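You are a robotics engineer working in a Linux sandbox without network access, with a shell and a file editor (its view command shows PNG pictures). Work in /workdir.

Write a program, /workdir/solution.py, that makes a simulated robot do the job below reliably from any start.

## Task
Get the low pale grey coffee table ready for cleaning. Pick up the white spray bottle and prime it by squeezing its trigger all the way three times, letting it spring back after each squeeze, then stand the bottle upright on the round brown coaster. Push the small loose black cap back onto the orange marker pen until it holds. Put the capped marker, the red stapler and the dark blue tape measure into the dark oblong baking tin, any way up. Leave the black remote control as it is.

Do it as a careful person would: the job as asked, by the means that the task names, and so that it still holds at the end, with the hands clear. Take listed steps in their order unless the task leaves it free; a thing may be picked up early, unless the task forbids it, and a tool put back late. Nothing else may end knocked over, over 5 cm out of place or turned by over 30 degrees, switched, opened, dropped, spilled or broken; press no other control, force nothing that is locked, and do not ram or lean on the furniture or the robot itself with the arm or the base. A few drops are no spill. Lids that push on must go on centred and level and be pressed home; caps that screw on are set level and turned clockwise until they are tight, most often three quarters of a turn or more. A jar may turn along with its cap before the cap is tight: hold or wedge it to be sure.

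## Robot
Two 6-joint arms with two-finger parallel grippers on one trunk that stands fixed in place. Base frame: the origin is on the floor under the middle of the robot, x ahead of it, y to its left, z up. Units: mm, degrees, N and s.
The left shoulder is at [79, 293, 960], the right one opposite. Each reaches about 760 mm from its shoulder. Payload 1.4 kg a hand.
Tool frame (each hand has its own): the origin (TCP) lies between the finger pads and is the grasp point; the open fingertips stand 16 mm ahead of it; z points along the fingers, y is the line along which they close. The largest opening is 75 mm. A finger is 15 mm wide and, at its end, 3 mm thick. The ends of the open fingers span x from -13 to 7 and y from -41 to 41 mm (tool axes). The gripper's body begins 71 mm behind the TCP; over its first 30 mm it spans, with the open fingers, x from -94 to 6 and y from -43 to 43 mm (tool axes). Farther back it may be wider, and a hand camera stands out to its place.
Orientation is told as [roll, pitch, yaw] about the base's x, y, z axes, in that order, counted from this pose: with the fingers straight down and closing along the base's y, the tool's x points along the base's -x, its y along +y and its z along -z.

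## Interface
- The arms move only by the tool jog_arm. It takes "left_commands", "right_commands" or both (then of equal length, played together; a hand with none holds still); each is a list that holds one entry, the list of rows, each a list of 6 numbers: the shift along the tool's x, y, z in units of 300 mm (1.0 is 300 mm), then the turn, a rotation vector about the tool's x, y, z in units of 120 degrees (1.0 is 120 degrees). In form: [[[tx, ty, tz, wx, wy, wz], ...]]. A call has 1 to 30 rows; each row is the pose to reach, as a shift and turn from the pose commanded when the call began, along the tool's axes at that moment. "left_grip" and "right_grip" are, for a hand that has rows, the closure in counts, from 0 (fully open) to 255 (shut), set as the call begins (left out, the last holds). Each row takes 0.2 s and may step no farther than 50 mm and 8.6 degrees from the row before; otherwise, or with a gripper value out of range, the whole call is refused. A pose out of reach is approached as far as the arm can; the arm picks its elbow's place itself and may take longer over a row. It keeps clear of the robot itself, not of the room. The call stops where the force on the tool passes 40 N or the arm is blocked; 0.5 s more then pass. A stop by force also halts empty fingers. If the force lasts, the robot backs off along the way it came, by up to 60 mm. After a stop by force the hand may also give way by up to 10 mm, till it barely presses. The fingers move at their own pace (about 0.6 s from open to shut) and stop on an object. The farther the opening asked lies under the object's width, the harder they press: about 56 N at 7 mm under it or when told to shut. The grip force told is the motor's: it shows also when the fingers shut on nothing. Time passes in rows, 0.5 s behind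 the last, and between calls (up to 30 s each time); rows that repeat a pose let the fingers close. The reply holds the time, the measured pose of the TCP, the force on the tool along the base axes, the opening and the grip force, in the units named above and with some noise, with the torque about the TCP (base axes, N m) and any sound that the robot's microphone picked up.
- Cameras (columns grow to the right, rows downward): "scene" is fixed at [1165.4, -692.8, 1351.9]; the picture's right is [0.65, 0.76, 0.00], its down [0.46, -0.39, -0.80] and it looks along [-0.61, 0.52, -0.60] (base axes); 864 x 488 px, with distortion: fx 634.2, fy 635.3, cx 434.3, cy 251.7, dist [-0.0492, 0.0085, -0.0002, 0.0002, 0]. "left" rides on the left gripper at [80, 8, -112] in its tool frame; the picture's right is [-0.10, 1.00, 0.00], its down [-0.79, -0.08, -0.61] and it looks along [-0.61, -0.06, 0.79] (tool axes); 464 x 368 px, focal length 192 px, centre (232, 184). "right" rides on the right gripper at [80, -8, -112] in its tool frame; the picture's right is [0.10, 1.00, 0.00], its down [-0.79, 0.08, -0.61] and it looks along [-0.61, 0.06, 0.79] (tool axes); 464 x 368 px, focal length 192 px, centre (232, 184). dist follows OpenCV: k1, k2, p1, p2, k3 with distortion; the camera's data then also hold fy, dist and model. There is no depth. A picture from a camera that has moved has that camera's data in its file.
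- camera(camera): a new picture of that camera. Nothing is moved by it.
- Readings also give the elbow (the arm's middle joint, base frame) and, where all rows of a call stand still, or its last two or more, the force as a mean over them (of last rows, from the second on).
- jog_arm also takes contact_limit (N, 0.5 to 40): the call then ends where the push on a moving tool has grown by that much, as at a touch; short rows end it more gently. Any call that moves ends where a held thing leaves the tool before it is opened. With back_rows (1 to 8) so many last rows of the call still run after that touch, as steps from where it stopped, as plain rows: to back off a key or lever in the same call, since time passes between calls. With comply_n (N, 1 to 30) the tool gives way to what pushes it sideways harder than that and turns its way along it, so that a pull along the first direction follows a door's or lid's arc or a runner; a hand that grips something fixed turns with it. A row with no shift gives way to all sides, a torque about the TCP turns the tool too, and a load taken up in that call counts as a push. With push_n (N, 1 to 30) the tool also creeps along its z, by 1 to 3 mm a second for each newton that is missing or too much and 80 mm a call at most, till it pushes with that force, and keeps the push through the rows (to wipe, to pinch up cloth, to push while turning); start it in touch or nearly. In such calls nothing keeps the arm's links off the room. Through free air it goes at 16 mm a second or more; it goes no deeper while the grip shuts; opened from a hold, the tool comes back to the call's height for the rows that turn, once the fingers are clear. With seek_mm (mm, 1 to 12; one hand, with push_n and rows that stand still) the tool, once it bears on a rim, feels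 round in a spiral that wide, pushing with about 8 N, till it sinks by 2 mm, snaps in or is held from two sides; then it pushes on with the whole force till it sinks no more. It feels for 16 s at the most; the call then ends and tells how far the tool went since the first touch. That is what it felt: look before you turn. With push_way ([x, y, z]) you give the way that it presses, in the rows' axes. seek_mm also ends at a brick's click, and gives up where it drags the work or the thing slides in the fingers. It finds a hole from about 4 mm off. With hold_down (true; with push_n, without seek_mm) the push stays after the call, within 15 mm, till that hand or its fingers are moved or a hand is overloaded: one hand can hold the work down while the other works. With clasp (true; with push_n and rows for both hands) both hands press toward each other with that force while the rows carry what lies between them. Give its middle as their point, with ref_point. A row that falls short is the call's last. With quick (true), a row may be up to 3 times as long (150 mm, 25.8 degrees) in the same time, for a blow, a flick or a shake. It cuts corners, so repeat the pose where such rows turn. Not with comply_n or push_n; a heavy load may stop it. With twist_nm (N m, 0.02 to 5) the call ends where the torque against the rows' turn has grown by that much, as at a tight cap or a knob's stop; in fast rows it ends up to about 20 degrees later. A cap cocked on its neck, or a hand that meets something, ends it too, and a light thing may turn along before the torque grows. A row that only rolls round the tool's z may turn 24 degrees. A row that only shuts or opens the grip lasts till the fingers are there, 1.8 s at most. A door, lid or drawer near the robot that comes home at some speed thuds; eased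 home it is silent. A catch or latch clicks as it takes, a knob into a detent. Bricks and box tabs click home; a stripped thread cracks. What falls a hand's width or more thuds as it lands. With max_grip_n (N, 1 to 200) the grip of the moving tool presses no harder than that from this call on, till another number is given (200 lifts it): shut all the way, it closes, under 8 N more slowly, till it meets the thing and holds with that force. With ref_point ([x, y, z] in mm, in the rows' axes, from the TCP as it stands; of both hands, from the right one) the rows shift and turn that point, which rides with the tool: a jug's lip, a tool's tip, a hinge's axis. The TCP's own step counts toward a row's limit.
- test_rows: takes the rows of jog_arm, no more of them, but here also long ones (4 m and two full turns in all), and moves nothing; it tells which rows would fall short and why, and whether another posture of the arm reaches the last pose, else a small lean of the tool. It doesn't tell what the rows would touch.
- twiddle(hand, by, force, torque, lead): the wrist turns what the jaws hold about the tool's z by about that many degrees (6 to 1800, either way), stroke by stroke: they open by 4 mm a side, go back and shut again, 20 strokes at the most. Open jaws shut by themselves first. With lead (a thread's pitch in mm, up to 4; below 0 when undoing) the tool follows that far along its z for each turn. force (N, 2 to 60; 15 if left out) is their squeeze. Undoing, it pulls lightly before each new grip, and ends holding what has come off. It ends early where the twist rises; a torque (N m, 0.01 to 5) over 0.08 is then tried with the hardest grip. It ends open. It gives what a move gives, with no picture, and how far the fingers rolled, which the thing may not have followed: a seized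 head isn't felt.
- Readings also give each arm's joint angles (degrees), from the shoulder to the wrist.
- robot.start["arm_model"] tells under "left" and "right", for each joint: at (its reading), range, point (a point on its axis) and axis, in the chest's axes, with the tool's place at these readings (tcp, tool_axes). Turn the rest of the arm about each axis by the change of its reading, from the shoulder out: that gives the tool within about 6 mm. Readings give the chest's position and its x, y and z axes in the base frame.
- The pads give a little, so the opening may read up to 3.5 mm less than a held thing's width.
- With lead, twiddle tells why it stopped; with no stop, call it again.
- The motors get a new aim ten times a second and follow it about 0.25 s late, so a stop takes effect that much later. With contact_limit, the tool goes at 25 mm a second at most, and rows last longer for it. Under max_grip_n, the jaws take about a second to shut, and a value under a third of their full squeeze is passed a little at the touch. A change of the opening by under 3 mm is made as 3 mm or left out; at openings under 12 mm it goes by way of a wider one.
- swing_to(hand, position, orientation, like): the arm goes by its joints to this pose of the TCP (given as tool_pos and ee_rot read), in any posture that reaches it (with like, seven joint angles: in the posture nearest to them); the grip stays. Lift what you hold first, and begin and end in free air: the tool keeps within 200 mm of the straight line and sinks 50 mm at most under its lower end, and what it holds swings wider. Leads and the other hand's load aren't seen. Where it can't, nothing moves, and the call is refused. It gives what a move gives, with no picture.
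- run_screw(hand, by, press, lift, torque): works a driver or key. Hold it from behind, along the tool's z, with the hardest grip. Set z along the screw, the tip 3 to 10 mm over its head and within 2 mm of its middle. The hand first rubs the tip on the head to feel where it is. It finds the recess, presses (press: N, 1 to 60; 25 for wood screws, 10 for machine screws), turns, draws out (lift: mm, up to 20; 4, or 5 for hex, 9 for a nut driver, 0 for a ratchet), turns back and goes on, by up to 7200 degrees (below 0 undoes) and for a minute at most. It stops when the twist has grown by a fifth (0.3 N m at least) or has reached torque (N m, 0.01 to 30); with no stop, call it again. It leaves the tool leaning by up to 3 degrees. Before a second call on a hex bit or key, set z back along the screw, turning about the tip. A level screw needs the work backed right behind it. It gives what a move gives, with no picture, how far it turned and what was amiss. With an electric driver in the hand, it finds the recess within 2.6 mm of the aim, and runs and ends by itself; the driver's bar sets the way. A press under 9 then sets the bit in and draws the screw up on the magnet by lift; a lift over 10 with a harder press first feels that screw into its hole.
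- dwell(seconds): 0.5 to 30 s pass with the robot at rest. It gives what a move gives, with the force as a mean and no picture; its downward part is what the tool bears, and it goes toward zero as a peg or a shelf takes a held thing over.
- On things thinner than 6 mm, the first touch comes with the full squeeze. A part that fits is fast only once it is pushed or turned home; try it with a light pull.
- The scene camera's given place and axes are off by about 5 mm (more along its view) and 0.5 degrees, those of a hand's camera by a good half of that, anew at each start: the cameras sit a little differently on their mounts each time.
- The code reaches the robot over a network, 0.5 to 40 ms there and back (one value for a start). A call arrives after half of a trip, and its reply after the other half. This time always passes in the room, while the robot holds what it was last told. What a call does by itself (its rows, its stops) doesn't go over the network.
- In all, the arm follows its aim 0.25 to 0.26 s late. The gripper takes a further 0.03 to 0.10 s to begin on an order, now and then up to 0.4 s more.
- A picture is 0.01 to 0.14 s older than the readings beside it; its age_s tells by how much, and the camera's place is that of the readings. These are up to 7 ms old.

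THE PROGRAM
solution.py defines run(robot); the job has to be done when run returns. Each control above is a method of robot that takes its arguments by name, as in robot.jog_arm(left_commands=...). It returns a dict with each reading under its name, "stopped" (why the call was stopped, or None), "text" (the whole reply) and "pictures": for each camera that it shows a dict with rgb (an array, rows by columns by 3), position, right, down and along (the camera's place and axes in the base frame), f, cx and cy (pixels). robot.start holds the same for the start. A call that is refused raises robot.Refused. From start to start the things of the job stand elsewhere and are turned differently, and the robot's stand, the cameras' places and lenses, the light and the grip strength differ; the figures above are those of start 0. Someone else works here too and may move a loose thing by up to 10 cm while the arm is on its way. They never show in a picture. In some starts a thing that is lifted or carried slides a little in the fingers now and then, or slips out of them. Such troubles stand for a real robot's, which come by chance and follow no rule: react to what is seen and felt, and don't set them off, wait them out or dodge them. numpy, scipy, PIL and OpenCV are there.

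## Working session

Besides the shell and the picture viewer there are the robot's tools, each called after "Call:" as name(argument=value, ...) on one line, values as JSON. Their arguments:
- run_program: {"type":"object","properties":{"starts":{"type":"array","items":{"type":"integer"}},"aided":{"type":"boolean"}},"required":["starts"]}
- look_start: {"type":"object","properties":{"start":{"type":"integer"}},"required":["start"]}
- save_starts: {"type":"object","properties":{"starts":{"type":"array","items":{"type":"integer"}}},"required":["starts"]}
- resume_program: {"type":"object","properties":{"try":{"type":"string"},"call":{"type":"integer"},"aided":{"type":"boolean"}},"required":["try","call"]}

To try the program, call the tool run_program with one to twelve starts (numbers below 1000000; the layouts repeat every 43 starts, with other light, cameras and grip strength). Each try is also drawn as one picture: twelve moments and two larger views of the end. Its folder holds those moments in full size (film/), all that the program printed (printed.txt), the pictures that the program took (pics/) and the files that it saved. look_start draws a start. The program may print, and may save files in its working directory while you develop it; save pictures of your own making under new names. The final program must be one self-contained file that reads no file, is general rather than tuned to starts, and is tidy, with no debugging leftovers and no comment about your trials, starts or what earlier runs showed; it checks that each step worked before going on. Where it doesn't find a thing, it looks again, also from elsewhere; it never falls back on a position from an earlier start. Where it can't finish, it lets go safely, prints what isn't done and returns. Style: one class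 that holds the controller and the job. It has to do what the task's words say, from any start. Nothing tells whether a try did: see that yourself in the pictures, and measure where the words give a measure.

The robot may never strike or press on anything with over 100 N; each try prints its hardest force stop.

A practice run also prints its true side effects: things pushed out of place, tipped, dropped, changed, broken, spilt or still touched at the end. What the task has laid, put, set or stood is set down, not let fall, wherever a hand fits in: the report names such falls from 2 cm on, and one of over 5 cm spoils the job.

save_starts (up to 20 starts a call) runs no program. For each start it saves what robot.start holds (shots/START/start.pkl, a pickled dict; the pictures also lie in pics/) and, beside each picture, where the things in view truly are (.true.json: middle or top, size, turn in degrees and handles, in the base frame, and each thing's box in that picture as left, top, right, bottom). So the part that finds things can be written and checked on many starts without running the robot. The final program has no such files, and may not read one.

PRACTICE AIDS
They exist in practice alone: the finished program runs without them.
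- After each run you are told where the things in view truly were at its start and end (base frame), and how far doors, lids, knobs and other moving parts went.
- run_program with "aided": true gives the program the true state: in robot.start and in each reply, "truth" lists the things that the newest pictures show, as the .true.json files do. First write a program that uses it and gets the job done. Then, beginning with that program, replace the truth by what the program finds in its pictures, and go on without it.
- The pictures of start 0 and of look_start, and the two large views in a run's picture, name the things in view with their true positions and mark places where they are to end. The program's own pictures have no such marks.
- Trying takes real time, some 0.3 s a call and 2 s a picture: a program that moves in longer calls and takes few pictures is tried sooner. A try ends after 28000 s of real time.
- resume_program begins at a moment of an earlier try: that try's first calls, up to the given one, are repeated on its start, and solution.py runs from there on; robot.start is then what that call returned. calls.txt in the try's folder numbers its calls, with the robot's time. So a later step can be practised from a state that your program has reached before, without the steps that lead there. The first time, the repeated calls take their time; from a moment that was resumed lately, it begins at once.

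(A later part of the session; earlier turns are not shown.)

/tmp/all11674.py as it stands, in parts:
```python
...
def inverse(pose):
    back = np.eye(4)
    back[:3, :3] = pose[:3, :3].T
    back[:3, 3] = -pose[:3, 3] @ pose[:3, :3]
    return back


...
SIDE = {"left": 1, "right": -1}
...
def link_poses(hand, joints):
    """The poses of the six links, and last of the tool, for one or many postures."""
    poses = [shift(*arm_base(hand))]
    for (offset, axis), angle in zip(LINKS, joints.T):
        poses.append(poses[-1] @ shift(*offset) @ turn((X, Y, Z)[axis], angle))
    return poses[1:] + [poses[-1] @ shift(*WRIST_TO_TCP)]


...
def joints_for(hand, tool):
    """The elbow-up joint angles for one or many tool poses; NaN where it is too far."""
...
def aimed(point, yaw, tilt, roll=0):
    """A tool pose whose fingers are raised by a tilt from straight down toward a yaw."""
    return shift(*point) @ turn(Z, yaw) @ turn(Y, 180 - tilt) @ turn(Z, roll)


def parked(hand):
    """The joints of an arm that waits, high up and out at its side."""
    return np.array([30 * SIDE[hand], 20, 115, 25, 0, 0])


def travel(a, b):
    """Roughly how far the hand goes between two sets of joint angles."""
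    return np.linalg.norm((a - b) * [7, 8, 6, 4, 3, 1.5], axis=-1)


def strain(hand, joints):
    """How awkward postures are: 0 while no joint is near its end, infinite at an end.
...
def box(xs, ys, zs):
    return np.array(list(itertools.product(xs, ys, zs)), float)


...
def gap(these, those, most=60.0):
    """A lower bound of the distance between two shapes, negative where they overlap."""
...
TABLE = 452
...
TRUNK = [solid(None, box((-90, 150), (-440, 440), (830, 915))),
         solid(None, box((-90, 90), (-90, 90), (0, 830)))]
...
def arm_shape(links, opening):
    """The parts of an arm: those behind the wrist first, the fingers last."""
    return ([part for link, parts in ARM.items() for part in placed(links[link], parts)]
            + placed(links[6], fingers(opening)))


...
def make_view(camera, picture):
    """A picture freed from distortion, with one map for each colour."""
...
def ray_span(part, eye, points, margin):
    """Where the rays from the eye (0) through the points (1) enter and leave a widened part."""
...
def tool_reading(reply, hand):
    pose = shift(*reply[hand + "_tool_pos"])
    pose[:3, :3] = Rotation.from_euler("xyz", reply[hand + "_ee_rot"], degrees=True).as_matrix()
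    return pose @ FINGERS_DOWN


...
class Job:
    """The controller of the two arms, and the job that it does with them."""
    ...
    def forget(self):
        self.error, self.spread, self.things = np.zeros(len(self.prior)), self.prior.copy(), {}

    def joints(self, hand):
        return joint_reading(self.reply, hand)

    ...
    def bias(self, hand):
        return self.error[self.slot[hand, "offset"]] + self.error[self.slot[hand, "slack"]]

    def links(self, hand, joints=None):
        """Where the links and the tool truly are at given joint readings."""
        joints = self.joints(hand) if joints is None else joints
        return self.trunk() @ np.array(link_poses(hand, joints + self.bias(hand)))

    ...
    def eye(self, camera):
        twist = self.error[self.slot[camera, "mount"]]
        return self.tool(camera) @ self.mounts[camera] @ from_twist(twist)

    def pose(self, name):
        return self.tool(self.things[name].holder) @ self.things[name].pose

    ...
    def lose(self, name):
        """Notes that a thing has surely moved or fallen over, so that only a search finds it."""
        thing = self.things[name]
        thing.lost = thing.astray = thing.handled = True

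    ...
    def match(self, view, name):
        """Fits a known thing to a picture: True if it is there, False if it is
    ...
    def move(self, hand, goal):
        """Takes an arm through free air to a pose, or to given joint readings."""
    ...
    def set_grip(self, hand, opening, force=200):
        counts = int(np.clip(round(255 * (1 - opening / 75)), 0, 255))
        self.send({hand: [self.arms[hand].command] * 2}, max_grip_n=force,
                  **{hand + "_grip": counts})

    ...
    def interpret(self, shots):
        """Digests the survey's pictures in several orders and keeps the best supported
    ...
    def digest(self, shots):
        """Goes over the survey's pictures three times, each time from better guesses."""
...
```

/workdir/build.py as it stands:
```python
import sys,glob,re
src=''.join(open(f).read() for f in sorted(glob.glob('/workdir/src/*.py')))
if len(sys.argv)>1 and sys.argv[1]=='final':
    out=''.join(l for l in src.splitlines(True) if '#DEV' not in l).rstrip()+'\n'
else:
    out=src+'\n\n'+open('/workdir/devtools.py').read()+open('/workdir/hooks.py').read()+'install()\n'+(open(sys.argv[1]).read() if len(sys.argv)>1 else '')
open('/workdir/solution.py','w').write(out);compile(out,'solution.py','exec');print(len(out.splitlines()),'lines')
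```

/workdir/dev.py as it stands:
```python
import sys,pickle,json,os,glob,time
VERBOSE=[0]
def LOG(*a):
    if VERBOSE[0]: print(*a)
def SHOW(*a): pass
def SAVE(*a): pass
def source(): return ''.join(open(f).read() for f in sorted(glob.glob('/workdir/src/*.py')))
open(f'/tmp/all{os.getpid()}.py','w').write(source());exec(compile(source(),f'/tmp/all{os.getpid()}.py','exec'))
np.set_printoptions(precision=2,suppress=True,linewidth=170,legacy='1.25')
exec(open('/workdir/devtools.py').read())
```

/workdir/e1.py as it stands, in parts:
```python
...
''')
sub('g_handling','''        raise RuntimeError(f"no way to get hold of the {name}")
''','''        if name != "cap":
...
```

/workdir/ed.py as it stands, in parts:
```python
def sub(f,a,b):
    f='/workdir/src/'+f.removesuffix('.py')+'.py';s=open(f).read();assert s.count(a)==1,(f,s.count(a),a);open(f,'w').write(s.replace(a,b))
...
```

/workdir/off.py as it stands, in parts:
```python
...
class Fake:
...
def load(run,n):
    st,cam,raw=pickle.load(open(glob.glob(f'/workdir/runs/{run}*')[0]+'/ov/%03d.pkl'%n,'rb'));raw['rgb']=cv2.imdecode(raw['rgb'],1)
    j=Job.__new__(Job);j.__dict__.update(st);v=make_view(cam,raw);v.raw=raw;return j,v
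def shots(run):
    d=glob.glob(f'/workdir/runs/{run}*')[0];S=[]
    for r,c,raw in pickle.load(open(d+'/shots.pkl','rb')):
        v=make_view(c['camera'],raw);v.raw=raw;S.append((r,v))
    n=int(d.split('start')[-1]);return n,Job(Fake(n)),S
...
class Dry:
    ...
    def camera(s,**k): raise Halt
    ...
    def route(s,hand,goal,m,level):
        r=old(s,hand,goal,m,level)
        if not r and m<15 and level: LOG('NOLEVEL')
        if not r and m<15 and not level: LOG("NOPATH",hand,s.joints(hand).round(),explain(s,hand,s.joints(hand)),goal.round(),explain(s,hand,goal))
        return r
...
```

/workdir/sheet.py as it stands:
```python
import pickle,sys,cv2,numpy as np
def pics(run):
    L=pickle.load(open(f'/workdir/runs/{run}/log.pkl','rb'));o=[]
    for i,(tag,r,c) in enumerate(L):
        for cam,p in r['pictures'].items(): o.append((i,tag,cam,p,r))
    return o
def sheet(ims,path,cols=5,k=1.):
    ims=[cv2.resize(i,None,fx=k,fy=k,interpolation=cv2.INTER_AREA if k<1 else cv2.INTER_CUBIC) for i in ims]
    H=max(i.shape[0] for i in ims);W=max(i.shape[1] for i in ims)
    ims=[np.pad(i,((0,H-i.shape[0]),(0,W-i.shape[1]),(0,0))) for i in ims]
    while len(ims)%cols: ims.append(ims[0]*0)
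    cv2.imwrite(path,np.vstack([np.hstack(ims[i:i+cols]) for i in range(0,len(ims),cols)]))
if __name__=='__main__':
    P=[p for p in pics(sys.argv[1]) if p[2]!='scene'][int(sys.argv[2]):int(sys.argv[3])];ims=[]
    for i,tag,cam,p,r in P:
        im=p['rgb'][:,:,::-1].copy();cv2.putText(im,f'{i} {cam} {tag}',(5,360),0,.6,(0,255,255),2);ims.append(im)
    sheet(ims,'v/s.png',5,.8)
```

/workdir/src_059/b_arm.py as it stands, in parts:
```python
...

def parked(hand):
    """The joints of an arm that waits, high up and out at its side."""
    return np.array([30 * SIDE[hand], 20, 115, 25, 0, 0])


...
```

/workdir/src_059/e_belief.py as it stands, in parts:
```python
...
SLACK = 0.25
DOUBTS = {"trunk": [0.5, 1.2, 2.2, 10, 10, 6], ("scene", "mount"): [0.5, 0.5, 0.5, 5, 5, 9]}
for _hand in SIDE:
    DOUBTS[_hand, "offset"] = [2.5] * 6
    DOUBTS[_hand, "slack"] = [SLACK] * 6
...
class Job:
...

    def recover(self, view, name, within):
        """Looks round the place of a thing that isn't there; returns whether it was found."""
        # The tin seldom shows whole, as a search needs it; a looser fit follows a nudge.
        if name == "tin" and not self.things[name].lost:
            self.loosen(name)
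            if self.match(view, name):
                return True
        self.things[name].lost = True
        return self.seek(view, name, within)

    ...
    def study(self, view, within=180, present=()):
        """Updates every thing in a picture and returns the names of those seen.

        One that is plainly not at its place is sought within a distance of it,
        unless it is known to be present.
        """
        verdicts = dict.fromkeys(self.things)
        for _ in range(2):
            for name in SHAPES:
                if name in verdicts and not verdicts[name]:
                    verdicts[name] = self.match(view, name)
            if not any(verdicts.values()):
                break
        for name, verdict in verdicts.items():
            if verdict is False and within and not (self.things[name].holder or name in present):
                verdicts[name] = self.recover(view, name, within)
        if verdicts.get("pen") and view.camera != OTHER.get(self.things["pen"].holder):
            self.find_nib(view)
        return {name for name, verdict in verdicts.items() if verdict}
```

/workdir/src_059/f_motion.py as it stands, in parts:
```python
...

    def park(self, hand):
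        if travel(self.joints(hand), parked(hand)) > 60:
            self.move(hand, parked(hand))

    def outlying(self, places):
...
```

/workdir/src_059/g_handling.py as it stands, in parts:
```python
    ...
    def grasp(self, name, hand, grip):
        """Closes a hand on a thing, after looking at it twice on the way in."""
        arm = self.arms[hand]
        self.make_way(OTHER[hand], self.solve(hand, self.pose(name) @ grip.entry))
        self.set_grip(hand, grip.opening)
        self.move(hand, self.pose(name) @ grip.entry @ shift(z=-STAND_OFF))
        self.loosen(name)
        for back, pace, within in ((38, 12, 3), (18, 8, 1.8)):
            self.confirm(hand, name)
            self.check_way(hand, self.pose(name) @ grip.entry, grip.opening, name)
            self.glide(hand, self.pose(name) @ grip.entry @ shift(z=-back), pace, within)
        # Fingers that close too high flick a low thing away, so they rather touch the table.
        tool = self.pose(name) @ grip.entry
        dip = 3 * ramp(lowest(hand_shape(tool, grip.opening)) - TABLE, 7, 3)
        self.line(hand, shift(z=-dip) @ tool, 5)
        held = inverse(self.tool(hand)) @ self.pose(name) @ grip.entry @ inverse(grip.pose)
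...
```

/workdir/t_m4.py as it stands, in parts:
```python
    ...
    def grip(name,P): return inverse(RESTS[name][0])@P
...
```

```bash
cd /workdir && grep -n "sightings" src/* | cut -c1-160; cat > t_park2.py <<'E'
from off import *
D=pickle.load(open('v/cams.pkl','rb'))
C={'now':(30,20,115,25),'in':(0,20,115,25),'high0':(0,-10,85,40),'high20':(20,-10,85,40),'fold0':(0,-35,110,45),'fold20':(20,-35,110,45),'fold30':(30,-40,110,50),'fold10':(10,-30,100,55)}
field=box(range(280,721,40),range(-360,361,40),TABLE+np.array([0,120]))
def hidden(eye,hand,q):
    parts=arm_shape(link_poses(hand,np.array([q[0]*SIDE[hand],*q[1:],0,0.])),75)
    h=np.zeros(len(field),bool)
    for p in parts:
        a,b=ray_span(p,eye,field,14);h|=(a<b)&(b>0)&(a<1)
    return h.mean()
for k,q in C.items():
    qq=np.array([q[0],*q[1:],0,0.]);L=link_poses('left',qq);P=np.vstack([p.points for p in arm_shape(L,75)])
    H=np.array([max(hidden(np.array(c['position']),h,q) for h in SIDE) for c in D.values()])
    print(k,'tcp',L[6][:3,3].round(),'box',P.min(0).round(),P.max(0).round(),'strain %.2f'%strain('left',qq),'trunk',round(gap(arm_shape(L,75)[1:],TRUNK,200)),'hid>5%%: %d >20%%: %d max %.2f of %d'%((H>.05).sum(),(H>.2).sum(),H.max(),len(H)))
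for n,c in sorted(D.items()):
    r=[max(hidden(np.array(c['position']),h,q) for h in SIDE) for q in C.values()]
    if max(r)>.1: print(n,np.round(c['position'],-1),np.round(r,2))
E
timeout 500 python t_park2.py
```

```text
src/e_belief.py:145:        thing.sightings, thing.lost, thing.astray, thing.sought = 0, False, False, False
src/e_belief.py:209:            thing.sightings, thing.lost = thing.sightings + 1, False
src/f_motion.py:332:            score = sum(min(thing.sightings, 6) + 2 for thing in self.things.values())
src/f_motion.py:379:            LOG('sightings', {n: t.sightings for n, t in self.things.items()})  #DEV
src/f_motion.py:382:                               if thing.sightings > 1}
now tcp [378. 483. 836.] box [ 27. 252. 819.] [ 469.  570. 1275.] strain 0.00 trunk 92 hid>5%: 31 >20%: 27 max 1.00 of 127
in tcp [427. 300. 836.] box [ 51. 238. 819.] [ 507.  362. 1275.] strain 0.00 trunk 133 hid>5%: 31 >20%: 22 max 0.60 of 127
high0 tcp [ 454.  300. 1200.] box [-14. 238. 982.] [ 472.  362. 1414.] strain 0.00 trunk 200 hid>5%: 0 >20%: 0 max 0.03 of 127
high20 tcp [ 431.  435. 1200.] box [-27. 228. 982.] [ 461.  488. 1414.] strain 0.00 trunk 200 hid>5%: 2 >20%: 1 max 0.25 of 127
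fold0 tcp [ 336.  300. 1139.] box [-129.  238.  960.] [ 353.  362. 1366.] strain 0.00 trunk 195 hid>5%: 1 >20%: 0 max 0.12 of 127
fold20 tcp [ 319.  394. 1139.] box [-135.  188.  960.] [ 349.  451. 1366.] strain 0.00 trunk 195 hid>5%: 3 >20%: 2 max 0.41 of 127
fold30 tcp [ 273.  423. 1144.] box [-145.  153.  956.] [ 308.  476. 1370.] strain 0.00 trunk 200 hid>5%: 3 >20%: 3 max 0.40 of 127
fold10 tcp [ 325.  347. 1155.] box [-115.  221.  965.] [ 349.  407. 1391.] strain 0.00 trunk 200 hid>5%: 1 >20%: 0 max 0.18 of 127
4 [ 150. -580. 1100.] [0.35 0.18 0.   0.   0.   0.   0.   0.  ]
9 [ 220. -680. 1150.] [0.71 0.3  0.   0.   0.   0.   0.   0.  ]
10 [ 500. -750. 1110.] [0.25 0.16 0.   0.   0.   0.   0.   0.  ]
14 [ -120. -1110.  1290.] [0.13 0.03 0.   0.   0.   0.   0.   0.  ]
20 [  90.  690. 1180.] [0.31 0.17 0.   0.   0.   0.   0.   0.  ]
21 [ 240. -560. 1270.] [0.99 0.5  0.   0.06 0.   0.41 0.4  0.04]
22 [ 130. -950. 1390.] [0.58 0.28 0.   0.   0.   0.   0.   0.  ]
29 [ 280. -880. 1290.] [0.75 0.32 0.   0.   0.   0.   0.   0.  ]
37 [ 340. -630. 1310.] [0.79 0.6  0.   0.05 0.   0.04 0.   0.01]
41 [ 420.  630. 1160.] [0.82 0.44 0.   0.   0.   0.   0.   0.  ]
45 [ 520. -440. 1290.] [0.   0.43 0.   0.   0.   0.   0.   0.  ]
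54 [ 170.  600. 1150.] [0.37 0.29 0.   0.   0.   0.   0.   0.  ]
69 [  650. -1020.  1490.] [0.07 0.17 0.   0.   0.   0.   0.   0.  ]
80 [ 590.  640. 1460.] [0.05 0.27 0.   0.   0.   0.   0.   0.  ]
81 [ 170. -590. 1210.] [0.53 0.32 0.   0.   0.   0.   0.   0.  ]
83 [ 420. -930. 1430.] [0.49 0.32 0.   0.   0.   0.   0.   0.  ]
860 [ 350. -780. 1140.] [0.74 0.21 0.   0.   0.   0.   0.   0.  ]
866 [ 180. -790. 1580.] [0.8  0.55 0.03 0.25 0.12 0.32 0.29 0.18]
867 [ 180. -730. 1140.] [0.57 0.16 0.   0.   0.   0.   0.   0.  ]
869 [ 150. -970. 1340.] [0.56 0.23 0.   0.   0.   0.   0.   0.  ]
874 [ -20. -920. 1580.] [0.62 0.36 0.01 0.03 0.02 0.12 0.2  0.02]
875 [ 140. -620. 1130.] [0.36 0.2  0.   0.   0.   0.   0.   0.  ]
881 [ 460. -730. 1080.] [0.39 0.18 0.   0.   0.   0.   0.   0.  ]
883 [ 390. -770. 1070.] [0.57 0.12 0.   0.   0.   0.   0.   0.  ]
890 [ 310. -990. 1310.] [0.62 0.24 0.   0.   0.   0.   0.   0.  ]
897 [ 380. -770. 1130.] [0.68 0.21 0.   0.   0.   0.   0.   0.  ]
900 [ 370. -700. 1160.] [0.89 0.36 0.   0.   0.   0.   0.   0.  ]
907 [ 200. -590. 1100.] [0.52 0.25 0.   0.   0.   0.   0.   0.  ]
908 [ 360.  590. 1120.] [1.   0.47 0.   0.   0.   0.   0.   0.  ]
910 [ 570. -700. 1180.] [0.05 0.17 0.   0.   0.   0.   0.   0.  ]
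911 [ 240.  690. 1130.] [0.81 0.26 0.   0.   0.   0.   0.   0.  ]
914 [ 620. -800. 1510.] [0.07 0.24 0.   0.   0.   0.   0.   0.  ]
918 [  30. -970. 1200.] [0.21 0.04 0.   0.   0.   0.   0.   0.  ]
```

```bash
cd /workdir && cat ed.py && python - <<'E'
from ed import *
sub('b_arm','''def parked(hand):
    """The joints of an arm that waits, high up and out at its side."""
    return np.array([30 * SIDE[hand], 20, 115, 25, 0, 0])
''','''def parked(hand, raised=False):
    """The joints of an arm that waits: out at its side, or raised above its base."""
    return np.array([0, -15, 92, 43, 0, 0] if raised else [30 * SIDE[hand], 20, 115, 25, 0, 0])
''')
sub('f_motion','''    def park(self, hand):
        if travel(self.joints(hand), parked(hand)) > 60:
            self.move(hand, parked(hand))
''','''    def hides(self, hand, joints):
        """The share of the space over the table that an arm hides from the scene camera."""
        space = box(range(280, 721, 40), range(-360, 361, 40), (TABLE, TABLE + 120))
        enter, leave = np.swapaxes([ray_span(part, self.mounts["scene"][:3, 3], space, 14)
                                    for part in arm_shape(link_poses(hand, joints), 75)], 0, 1)
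        return (np.maximum(enter, 0) < np.minimum(leave, 1)).any(axis=0).mean()

    def park(self, hand):
        """Takes an arm out of the other's way and, if it is empty, out of the scene's view."""
        goal = parked(hand, not self.arms[hand].held and self.hides(hand, parked(hand)) > 0.04)
        if travel(self.joints(hand), goal) > 60:
            self.move(hand, goal)
''')
sub('e_belief','''thing.sightings, thing.lost, thing.astray, thing.sought = 0, False, False, False''','''thing.sightings, thing.misses = 0, 0
        thing.lost = thing.astray = thing.sought = False''')
sub('e_belief','''        for name, verdict in verdicts.items():
            if verdict is False and within''','''        for name, verdict in verdicts.items():
            self.things[name].misses += verdict is False
            if verdict is False and within''')
E
cat > t_sv.py <<'E'
from off import *
import sys,multiprocessing
G=Job.route.__globals__
def loadshots(d):
    S=[];pics={}
    for r,c,raw in pickle.load(open(d+'/shots.pkl','rb')):
        v=make_view(c['camera'],raw);S.append((r,v))
    st=dict(S[0][0]);st['pictures']={}
    f=Fake.__new__(Fake);f.start=st;j=Job(f)
    for r,v in S: j.mounts[v.camera]=inverse(tool_reading(r,v.camera) if v.camera in SIDE else np.eye(4))@v.given
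    ref=pickle.load(open(d+'/cappen.state','rb'));j.mounts=ref['mounts']
    return j,S
def tcp_err(j,ref):
    # tool against the things' frame, compared with the end of the run
    names=[k for k in('remote','coaster') if k in j.things and k in ref.things]
    out=[]
    for h in SIDE:
        for p in((330,100),(480,0),(560,150)):
            q=joints_for(h,aimed((p[0],p[1]*SIDE[h],480),0,15))
            d=[]
            for k in(j,ref):
                k.error[k.slot[h,'slack']]=0
                d.append(k.links(h,q)[6][:3,3]-np.mean([k.pose(n)[:3,3] for n in names],0))
            out.append(np.linalg.norm(d[0]-d[1]))
    return max(out)
PRI={'old':([2.5]*6,[0.5,1.2,2.2,10,10,6]),'new':([2,1,1.2,2.5,2,2.5],[0.4,1.2,2,10,10,6])}
def one(d):
    j,S=loadshots(d);ref=Job.__new__(Job);ref.__dict__.update(pickle.load(open(d+'/leavebottle.state','rb')));o=d[5:]
    for k in sys.argv[1].split(','):
        if k in PRI:
            for h in SIDE: s=j.slot[h,'offset'];j.prior[s,s]=np.diag(np.square(PRI[k][0]))
            s=j.slot['trunk'];j.prior[s,s]=np.diag(np.square(PRI[k][1]))
        t=time.time();j.forget()
        j.interpret(S) if k=='all' else j.digest(S)
        o+=' | %s n%d sc %d miss %2d err %4.1f'%(k,len(j.things),sum(min(t.sightings,6)+2 for t in j.things.values()),sum(t.misses for t in j.things.values()),tcp_err(j,ref))
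    return o+' %.0fs'%(time.time()-t)
if __name__=='__main__':
    ds=[d for d in sorted(glob.glob('runs/05*_start*'))[::-1] if os.path.exists(d+'/leavebottle.state') and os.path.exists(d+'/shots.pkl') and (len(sys.argv)<3 or d.split('start')[-1] in sys.argv[2:])]
    with multiprocessing.Pool(2) as p:
        for s in p.imap(one,ds): print(s,flush=True)
E
OMP_NUM_THREADS=1 OPENBLAS_NUM_THREADS=1 timeout 540 python t_sv.py old,new > v/sv1.txt 2>&1; cat v/sv1.txt
```

```text
def sub(f,a,b):
    f='/workdir/src/'+f.removesuffix('.py')+'.py';s=open(f).read();assert s.count(a)==1,(f,s.count(a),a);open(f,'w').write(s.replace(a,b))
def cut(f,a,z,b):
    """replace from a up to (not including) z"""
    f='/workdir/src/'+f.removesuffix('.py')+'.py';s=open(f).read();assert s.count(a)==1,(f,s.count(a),a);i=s.index(a);k=len(s) if z is None else s.index(z,i+1);open(f,'w').write(s[:i]+b+s[k:])
059_start918 | old n8 sc 58 miss  0 err  2.6 | new n8 sc 58 miss  0 err  3.8 12s
059_start917 | old n8 sc 55 miss  0 err 10.7 | new n8 sc 56 miss  0 err  9.7 11s
059_start916 | old n8 sc 58 miss  0 err  6.0 | new n8 sc 58 miss  0 err  7.0 11s
059_start915 | old n8 sc 61 miss  0 err  6.1 | new n8 sc 61 miss  0 err  7.8 11s
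059_start914 | old n8 sc 58 miss  4 err  6.1 | new n8 sc 58 miss  2 err  4.9 11s
059_start913 | old n8 sc 56 miss  3 err  6.4 | new n8 sc 56 miss  4 err  5.5 11s
059_start912 | old n8 sc 60 miss  1 err  6.4 | new n8 sc 60 miss  0 err  6.9 11s
059_start911 | old n8 sc 60 miss  0 err 13.8 | new n4 sc 31 miss  0 err 16.2 11s
059_start910 | old n8 sc 60 miss  0 err  8.6 | new n8 sc 60 miss  1 err  6.8 10s
059_start909 | old n8 sc 60 miss  0 err  6.2 | new n8 sc 60 miss  0 err  6.8 10s
059_start908 | old n8 sc 56 miss  0 err 40.7 | new n8 sc 57 miss  0 err 42.7 9s
059_start907 | old n8 sc 61 miss  9 err 25.3 | new n8 sc 63 miss  1 err 18.3 10s
numpy/_core/fromnumeric.py:3860: RuntimeWarning: Mean of empty slice.
  return _methods._mean(a, axis=axis, dtype=dtype,
numpy/_core/_methods.py:144: RuntimeWarning: invalid value encountered in scalar divide
  ret = ret.dtype.type(ret / rcount)
058_start929 | old n2 sc 12 miss  3 err  nan | new n8 sc 55 miss  0 err  5.4 10s
058_start906 | old n8 sc 58 miss  0 err 10.9 | new n8 sc 58 miss  0 err  9.1 10s
058_start905 | old n8 sc 57 miss  0 err 12.6 | new n8 sc 57 miss  0 err 11.1 10s
058_start904 | old n8 sc 61 miss  0 err 12.6 | new n8 sc 61 miss  0 err 12.7 9s
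058_start903 | old n8 sc 60 miss  2 err  8.5 | new n8 sc 60 miss  1 err  8.3 9s
058_start901 | old n8 sc 64 miss  0 err  7.3 | new n8 sc 64 miss  0 err  6.5 11s
numpy/_core/fromnumeric.py:3860: RuntimeWarning: Mean of empty slice.
  return _methods._mean(a, axis=axis, dtype=dtype,
numpy/_core/_methods.py:144: RuntimeWarning: invalid value encountered in scalar divide
  ret = ret.dtype.type(ret / rcount)
058_start900 | old n8 sc 61 miss  1 err  2.8 | new n8 sc 61 miss  0 err  3.9 10s
058_start899 | old n0 sc 0 miss  0 err  nan | new n0 sc 0 miss  0 err  nan 11s
058_start898 | old n8 sc 59 miss  2 err  6.5 | new n8 sc 62 miss  0 err  7.7 10s
058_start897 | old n8 sc 56 miss  0 err 11.5 | new n8 sc 48 miss 10 err 16.8 10s
058_start896 | old n8 sc 63 miss  0 err 10.9 | new n8 sc 59 miss  5 err 10.7 10s
058_start895 | old n8 sc 62 miss  0 err  9.2 | new n3 sc 21 miss  8 err 45.2 11s
056_start894 | old n8 sc 61 miss  0 err  6.0 | new n8 sc 61 miss  0 err  7.3 10s
056_start893 | old n8 sc 61 miss  0 err  9.9 | new n8 sc 61 miss  0 err  9.4 11s
056_start892 | old n8 sc 60 miss  0 err  6.6 | new n8 sc 60 miss  0 err  6.3 10s
056_start891 | old n8 sc 56 miss  0 err  7.7 | new n8 sc 56 miss  0 err 10.2 9s
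056_start890 | old n8 sc 60 miss  0 err 12.5 | new n8 sc 60 miss  0 err  5.3 10s
056_start889 | old n8 sc 60 miss  0 err  7.7 | new n8 sc 60 miss  0 err  4.2 10s
056_start888 | old n8 sc 54 miss  0 err  4.9 | new n8 sc 54 miss  0 err  6.2 9s
056_start887 | old n8 sc 62 miss  0 err  3.9 | new n8 sc 62 miss  0 err  3.1 10s
056_start886 | old n8 sc 55 miss  0 err  6.1 | new n8 sc 57 miss  0 err  4.8 9s
056_start885 | old n8 sc 64 miss  0 err  6.8 | new n8 sc 64 miss  0 err  5.8 10s
056_start884 | old n8 sc 58 miss  0 err  8.1 | new n8 sc 58 miss  0 err  6.6 10s
056_start883 | old n8 sc 36 miss 27 err 19.7 | new n8 sc 58 miss  0 err  6.4 10s
055_start882 | old n8 sc 61 miss  1 err  5.4 | new n8 sc 61 miss  1 err  5.0 10s
055_start881 | old n8 sc 58 miss  0 err  6.1 | new n7 sc 52 miss  0 err  6.1 11s
055_start880 | old n8 sc 57 miss  0 err  8.9 | new n8 sc 57 miss  0 err  7.2 10s
055_start879 | old n8 sc 58 miss  0 err  7.4 | new n8 sc 58 miss  0 err  6.1 11s
055_start878 | old n8 sc 64 miss  0 err  7.9 | new n8 sc 64 miss  0 err  7.6 11s
055_start877 | old n8 sc 61 miss  0 err  6.9 | new n8 sc 61 miss  0 err  6.8 10s
055_start876 | old n8 sc 64 miss  0 err  5.7 | new n8 sc 64 miss  0 err  6.5 11s
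055_start875 | old n8 sc 59 miss  0 err  3.1 | new n8 sc 59 miss  0 err  4.6 11s
055_start874 | old n5 sc 39 miss  6 err 21.1 | new n7 sc 50 miss  0 err 15.5 11s
055_start873 | old n8 sc 58 miss  0 err  5.8 | new n8 sc 58 miss  1 err  6.5 10s
055_start872 | old n8 sc 62 miss  0 err  5.9 | new n8 sc 62 miss  0 err  7.4 11s
055_start865 | old n8 sc 59 miss  2 err  2.5 | new n8 sc 58 miss  3 err 10.6 10s
051_start871 | old n8 sc 60 miss  0 err  6.4 | new n8 sc 60 miss  0 err  4.4 10s
051_start870 | old n8 sc 61 miss  0 err  4.0 | new n8 sc 61 miss  0 err  5.1 10s
051_start869 | old n8 sc 60 miss  0 err  8.0 | new n8 sc 61 miss  0 err  8.0 10s
```

```bash
cd /workdir && python - <<'E'
from ed import *
sub('e_belief','''DOUBTS = {"trunk": [0.5, 1.2, 2.2, 10, 10, 6],''','''DOUBTS = {"trunk": [0.4, 1.2, 2, 10, 10, 6],''')
sub('e_belief','''"offset"] = [2.5] * 6''','''"offset"] = [2, 1, 1.2, 2.5, 2, 2.5]''')
sub('f_motion','''score = sum(min(thing.sightings, 6) + 2 for thing in self.things.values())''','''score = sum(min(thing.sightings, 6) + 2 - thing.misses
                        for thing in self.things.values())''')
E
cat > t_907b.py <<'E'
from off import *
VERBOSE[0]=1
L=[l.split() for l in open('runs/059_start907/log.txt') if ' PIC ' in l]
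for n in [int(l[2]) for l in L if l[3]=='left' and 60<float(l[0])<235]:
  for k in (0,.25,1):
    j,v=load('059_start907',n)
    for t in j.things.values(): t.misses=0
    s=j.slot['left','offset'];j.spread[s,s]+=k*np.diag(np.square([2,1,1.2,2.5,2,2.5]))
    VERBOSE[0]=1;print(n,k,end=' ');r=j.match(v,'bottle')
    if r: print('   ->',j.bias('left').round(1))
E
timeout 300 python t_907b.py
```

```text
10 0 match left bottle (0.38, 0.62, 0.7)
10 0.25 match left bottle (0.71, 0.64, 3.6)
   -> [ 2.6 -4.9  7.5 -3.2  0.3  0.8]
10 1 match left bottle (0.66, 0.67, 2.6)
   -> [ 2.7 -4.6  8.3 -3.4  0.2  0.8]
12 0 match left bottle (0.38, 0.38, 0.0)
12 0.25 match left bottle (0.47, 0.36, 0.1)
12 1 match left bottle (0.54, 0.38, 0.4)
15 0 match left bottle (0.22, 0.57, 0.4)
15 0.25 match left bottle (0.43, 0.56, 1.4)
15 1 match left bottle (0.6, 0.53, 1.8)
17 0 match left bottle (0.27, 0.52, 0.2)
17 0.25 match left bottle (0.31, 0.49, 0.4)
17 1 match left bottle (0.34, 0.5, 0.2)
20 0 match left bottle (0.29, 0.38, 2.7)
20 0.25 match left bottle (0.65, 0.25, 3.3)
20 1 match left bottle (0.9, 0.25, 2.1)
22 0 match left bottle (0.04, 0.45, 0.0)
22 0.25 match left bottle (0.6, 0.31, 3.5)
22 1 match left bottle (0.89, 0.31, 3.2)
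   -> [ 3.5 -4.5  8.1 -2.7  2.2  1.6]
25 0 match left bottle (0.2, 0.64, 0.3)
25 0.25 match left bottle (0.72, 0.67, 4.1)
   -> [ 2.6 -4.6  7.4 -2.7  0.3  1.1]
25 1 match left bottle (0.71, 0.67, 1.6)
   -> [ 2.6 -4.6  7.9 -2.9  0.4  0.7]
27 0 match left bottle (0.13, 0.38, 0.0)
27 0.25 match left bottle (0.38, 0.36, 0.8)
27 1 match left bottle (0.58, 0.39, 1.0)
30 0 match left bottle (0.15, 0.56, 0.1)
30 0.25 match left bottle (0.36, 0.49, 2.0)
30 1 match left bottle (0.53, 0.44, 1.4)
32 0 match left bottle (0.12, 0.45, 0.2)
32 0.25 match left bottle (0.25, 0.44, 0.2)
32 1 match left bottle (0.24, 0.44, 0.1)
35 0 match left bottle (0.3, 0.34, 1.8)
35 0.25 match left bottle (0.96, 0.28, 4.4)
35 1 match left bottle (0.98, 0.25, 1.6)
37 0 match left bottle (0.0, 0.38, 0.0)
37 0.25 match left bottle (0.79, 0.31, 2.5)
   -> [ 2.5 -4.2  7.7 -3.9  0.3  1.3]
37 1 match left bottle (0.82, 0.31, 0.9)
   -> [ 2.7 -4.2  7.9 -3.8  0.4  1.5]
40 0 match left bottle (0.37, 0.61, 0.5)
40 0.25 match left bottle (0.41, 0.59, 0.5)
40 1 match left bottle (0.6, 0.62, 1.4)
42 0 match left bottle (0.4, 0.38, 0.1)
42 0.25 match left bottle (0.42, 0.38, 0.1)
42 1 match left bottle (0.46, 0.38, 0.3)
45 0 match left bottle (0.09, 0.6, 0.3)
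45 0.25 match left bottle (0.57, 0.58, 4.0)
45 1 match left bottle (0.63, 0.55, 1.6)
47 0 match left bottle (0.12, 0.42, 0.2)
47 0.25 match left bottle (0.27, 0.4, 0.0)
47 1 match left bottle (0.58, 0.42, 1.0)
```

```bash
cd /workdir && python - <<'E'
from ed import *
sub('g_handling','''            self.set_grip(hand, grip.opening)
            self.lose(name)
''','''            self.set_grip(hand, grip.opening)
            self.lose(name)
            self.doubt_arm(hand)
''')
sub('e_belief','''    def recover(self, view, name, within):''','''    def doubt_arm(self, hand):
        """Allows for an arm's errors having been learnt wrongly."""
        slot = self.slot[hand, "offset"]
        self.spread[slot, slot] += 0.4 * self.prior[slot, slot]

    def recover(self, view, name, within):''')
E
OMP_NUM_THREADS=1 OPENBLAS_NUM_THREADS=1 timeout 400 python t_sv.py all 907 911 895 897 899 874 881 896 865 913 2>&1 | grep -v Warn
```

```text
059_start913 | all n8 sc 59 miss  1 err  4.9 20s
059_start911 | all n8 sc 60 miss  0 err  8.8 20s
059_start907 | all n8 sc 63 miss  1 err 18.3 10s
058_start899 | all n8 sc 62 miss  1 err  7.0 32s
058_start897 | all n8 sc 55 miss  0 err  8.9 52s
058_start896 | all n8 sc 62 miss  2 err  8.4 21s
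058_start895 | all n8 sc 63 miss  0 err  7.2 23s
055_start881 | all n8 sc 59 miss  1 err  7.3 22s
055_start874 | all n8 sc 56 miss  0 err  8.7 51s
055_start865 | all n8 sc 58 miss  3 err 10.6 54s
051_start865 | all n8 sc 59 miss  0 err  7.2 10s
```

```bash
cd /workdir && cat > t_job3.py <<'E'
import t_job
from t_job import *
def pre(j,r): j.hides=lambda h,q:1
t_job.PRE=pre
if __name__=='__main__':
    os.chdir('/tmp');seed=int(sys.argv[1]);ns=list(map(int,sys.argv[2:])) or range(30)
    with multiprocessing.Pool(2) as p:
        for s in p.imap(one,[(n,seed) for n in ns]): print(s,flush=True)
E
OMP_NUM_THREADS=1 OPENBLAS_NUM_THREADS=1 timeout 300 python t_job3.py 24 0 3 4 5 9 10 13 20 21 22 29 37
```

```text
 0  35s botL penR capL staR tapL   
 3  58s botL penL penR capL staL staR tapR   
 4  32s botL botR penR capL marL staR tapL   
 5  27s botL penR penL capR staR tapL   
 9  27s botL penL capR staR staL tapL   
10  28s botL penR capL marL staR tapL   
13  32s botL capL capL penL capR marR staL tapR   
20  28s botR penR penL capR marR staR tapR   
21  27s botL penR capL marL staR tapL   
22  24s botL penR capL marL staR tapL   
29  28s botL penR capL marL staL tapL   
37  27s botL penR capL marL staR tapL   
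```

```bash
cd /workdir && python build.py && python -c "import ast;ast.parse(open('solution.py').read())" && rm -rf src_060 && cp -r src src_060
```

```text
2651 lines
```

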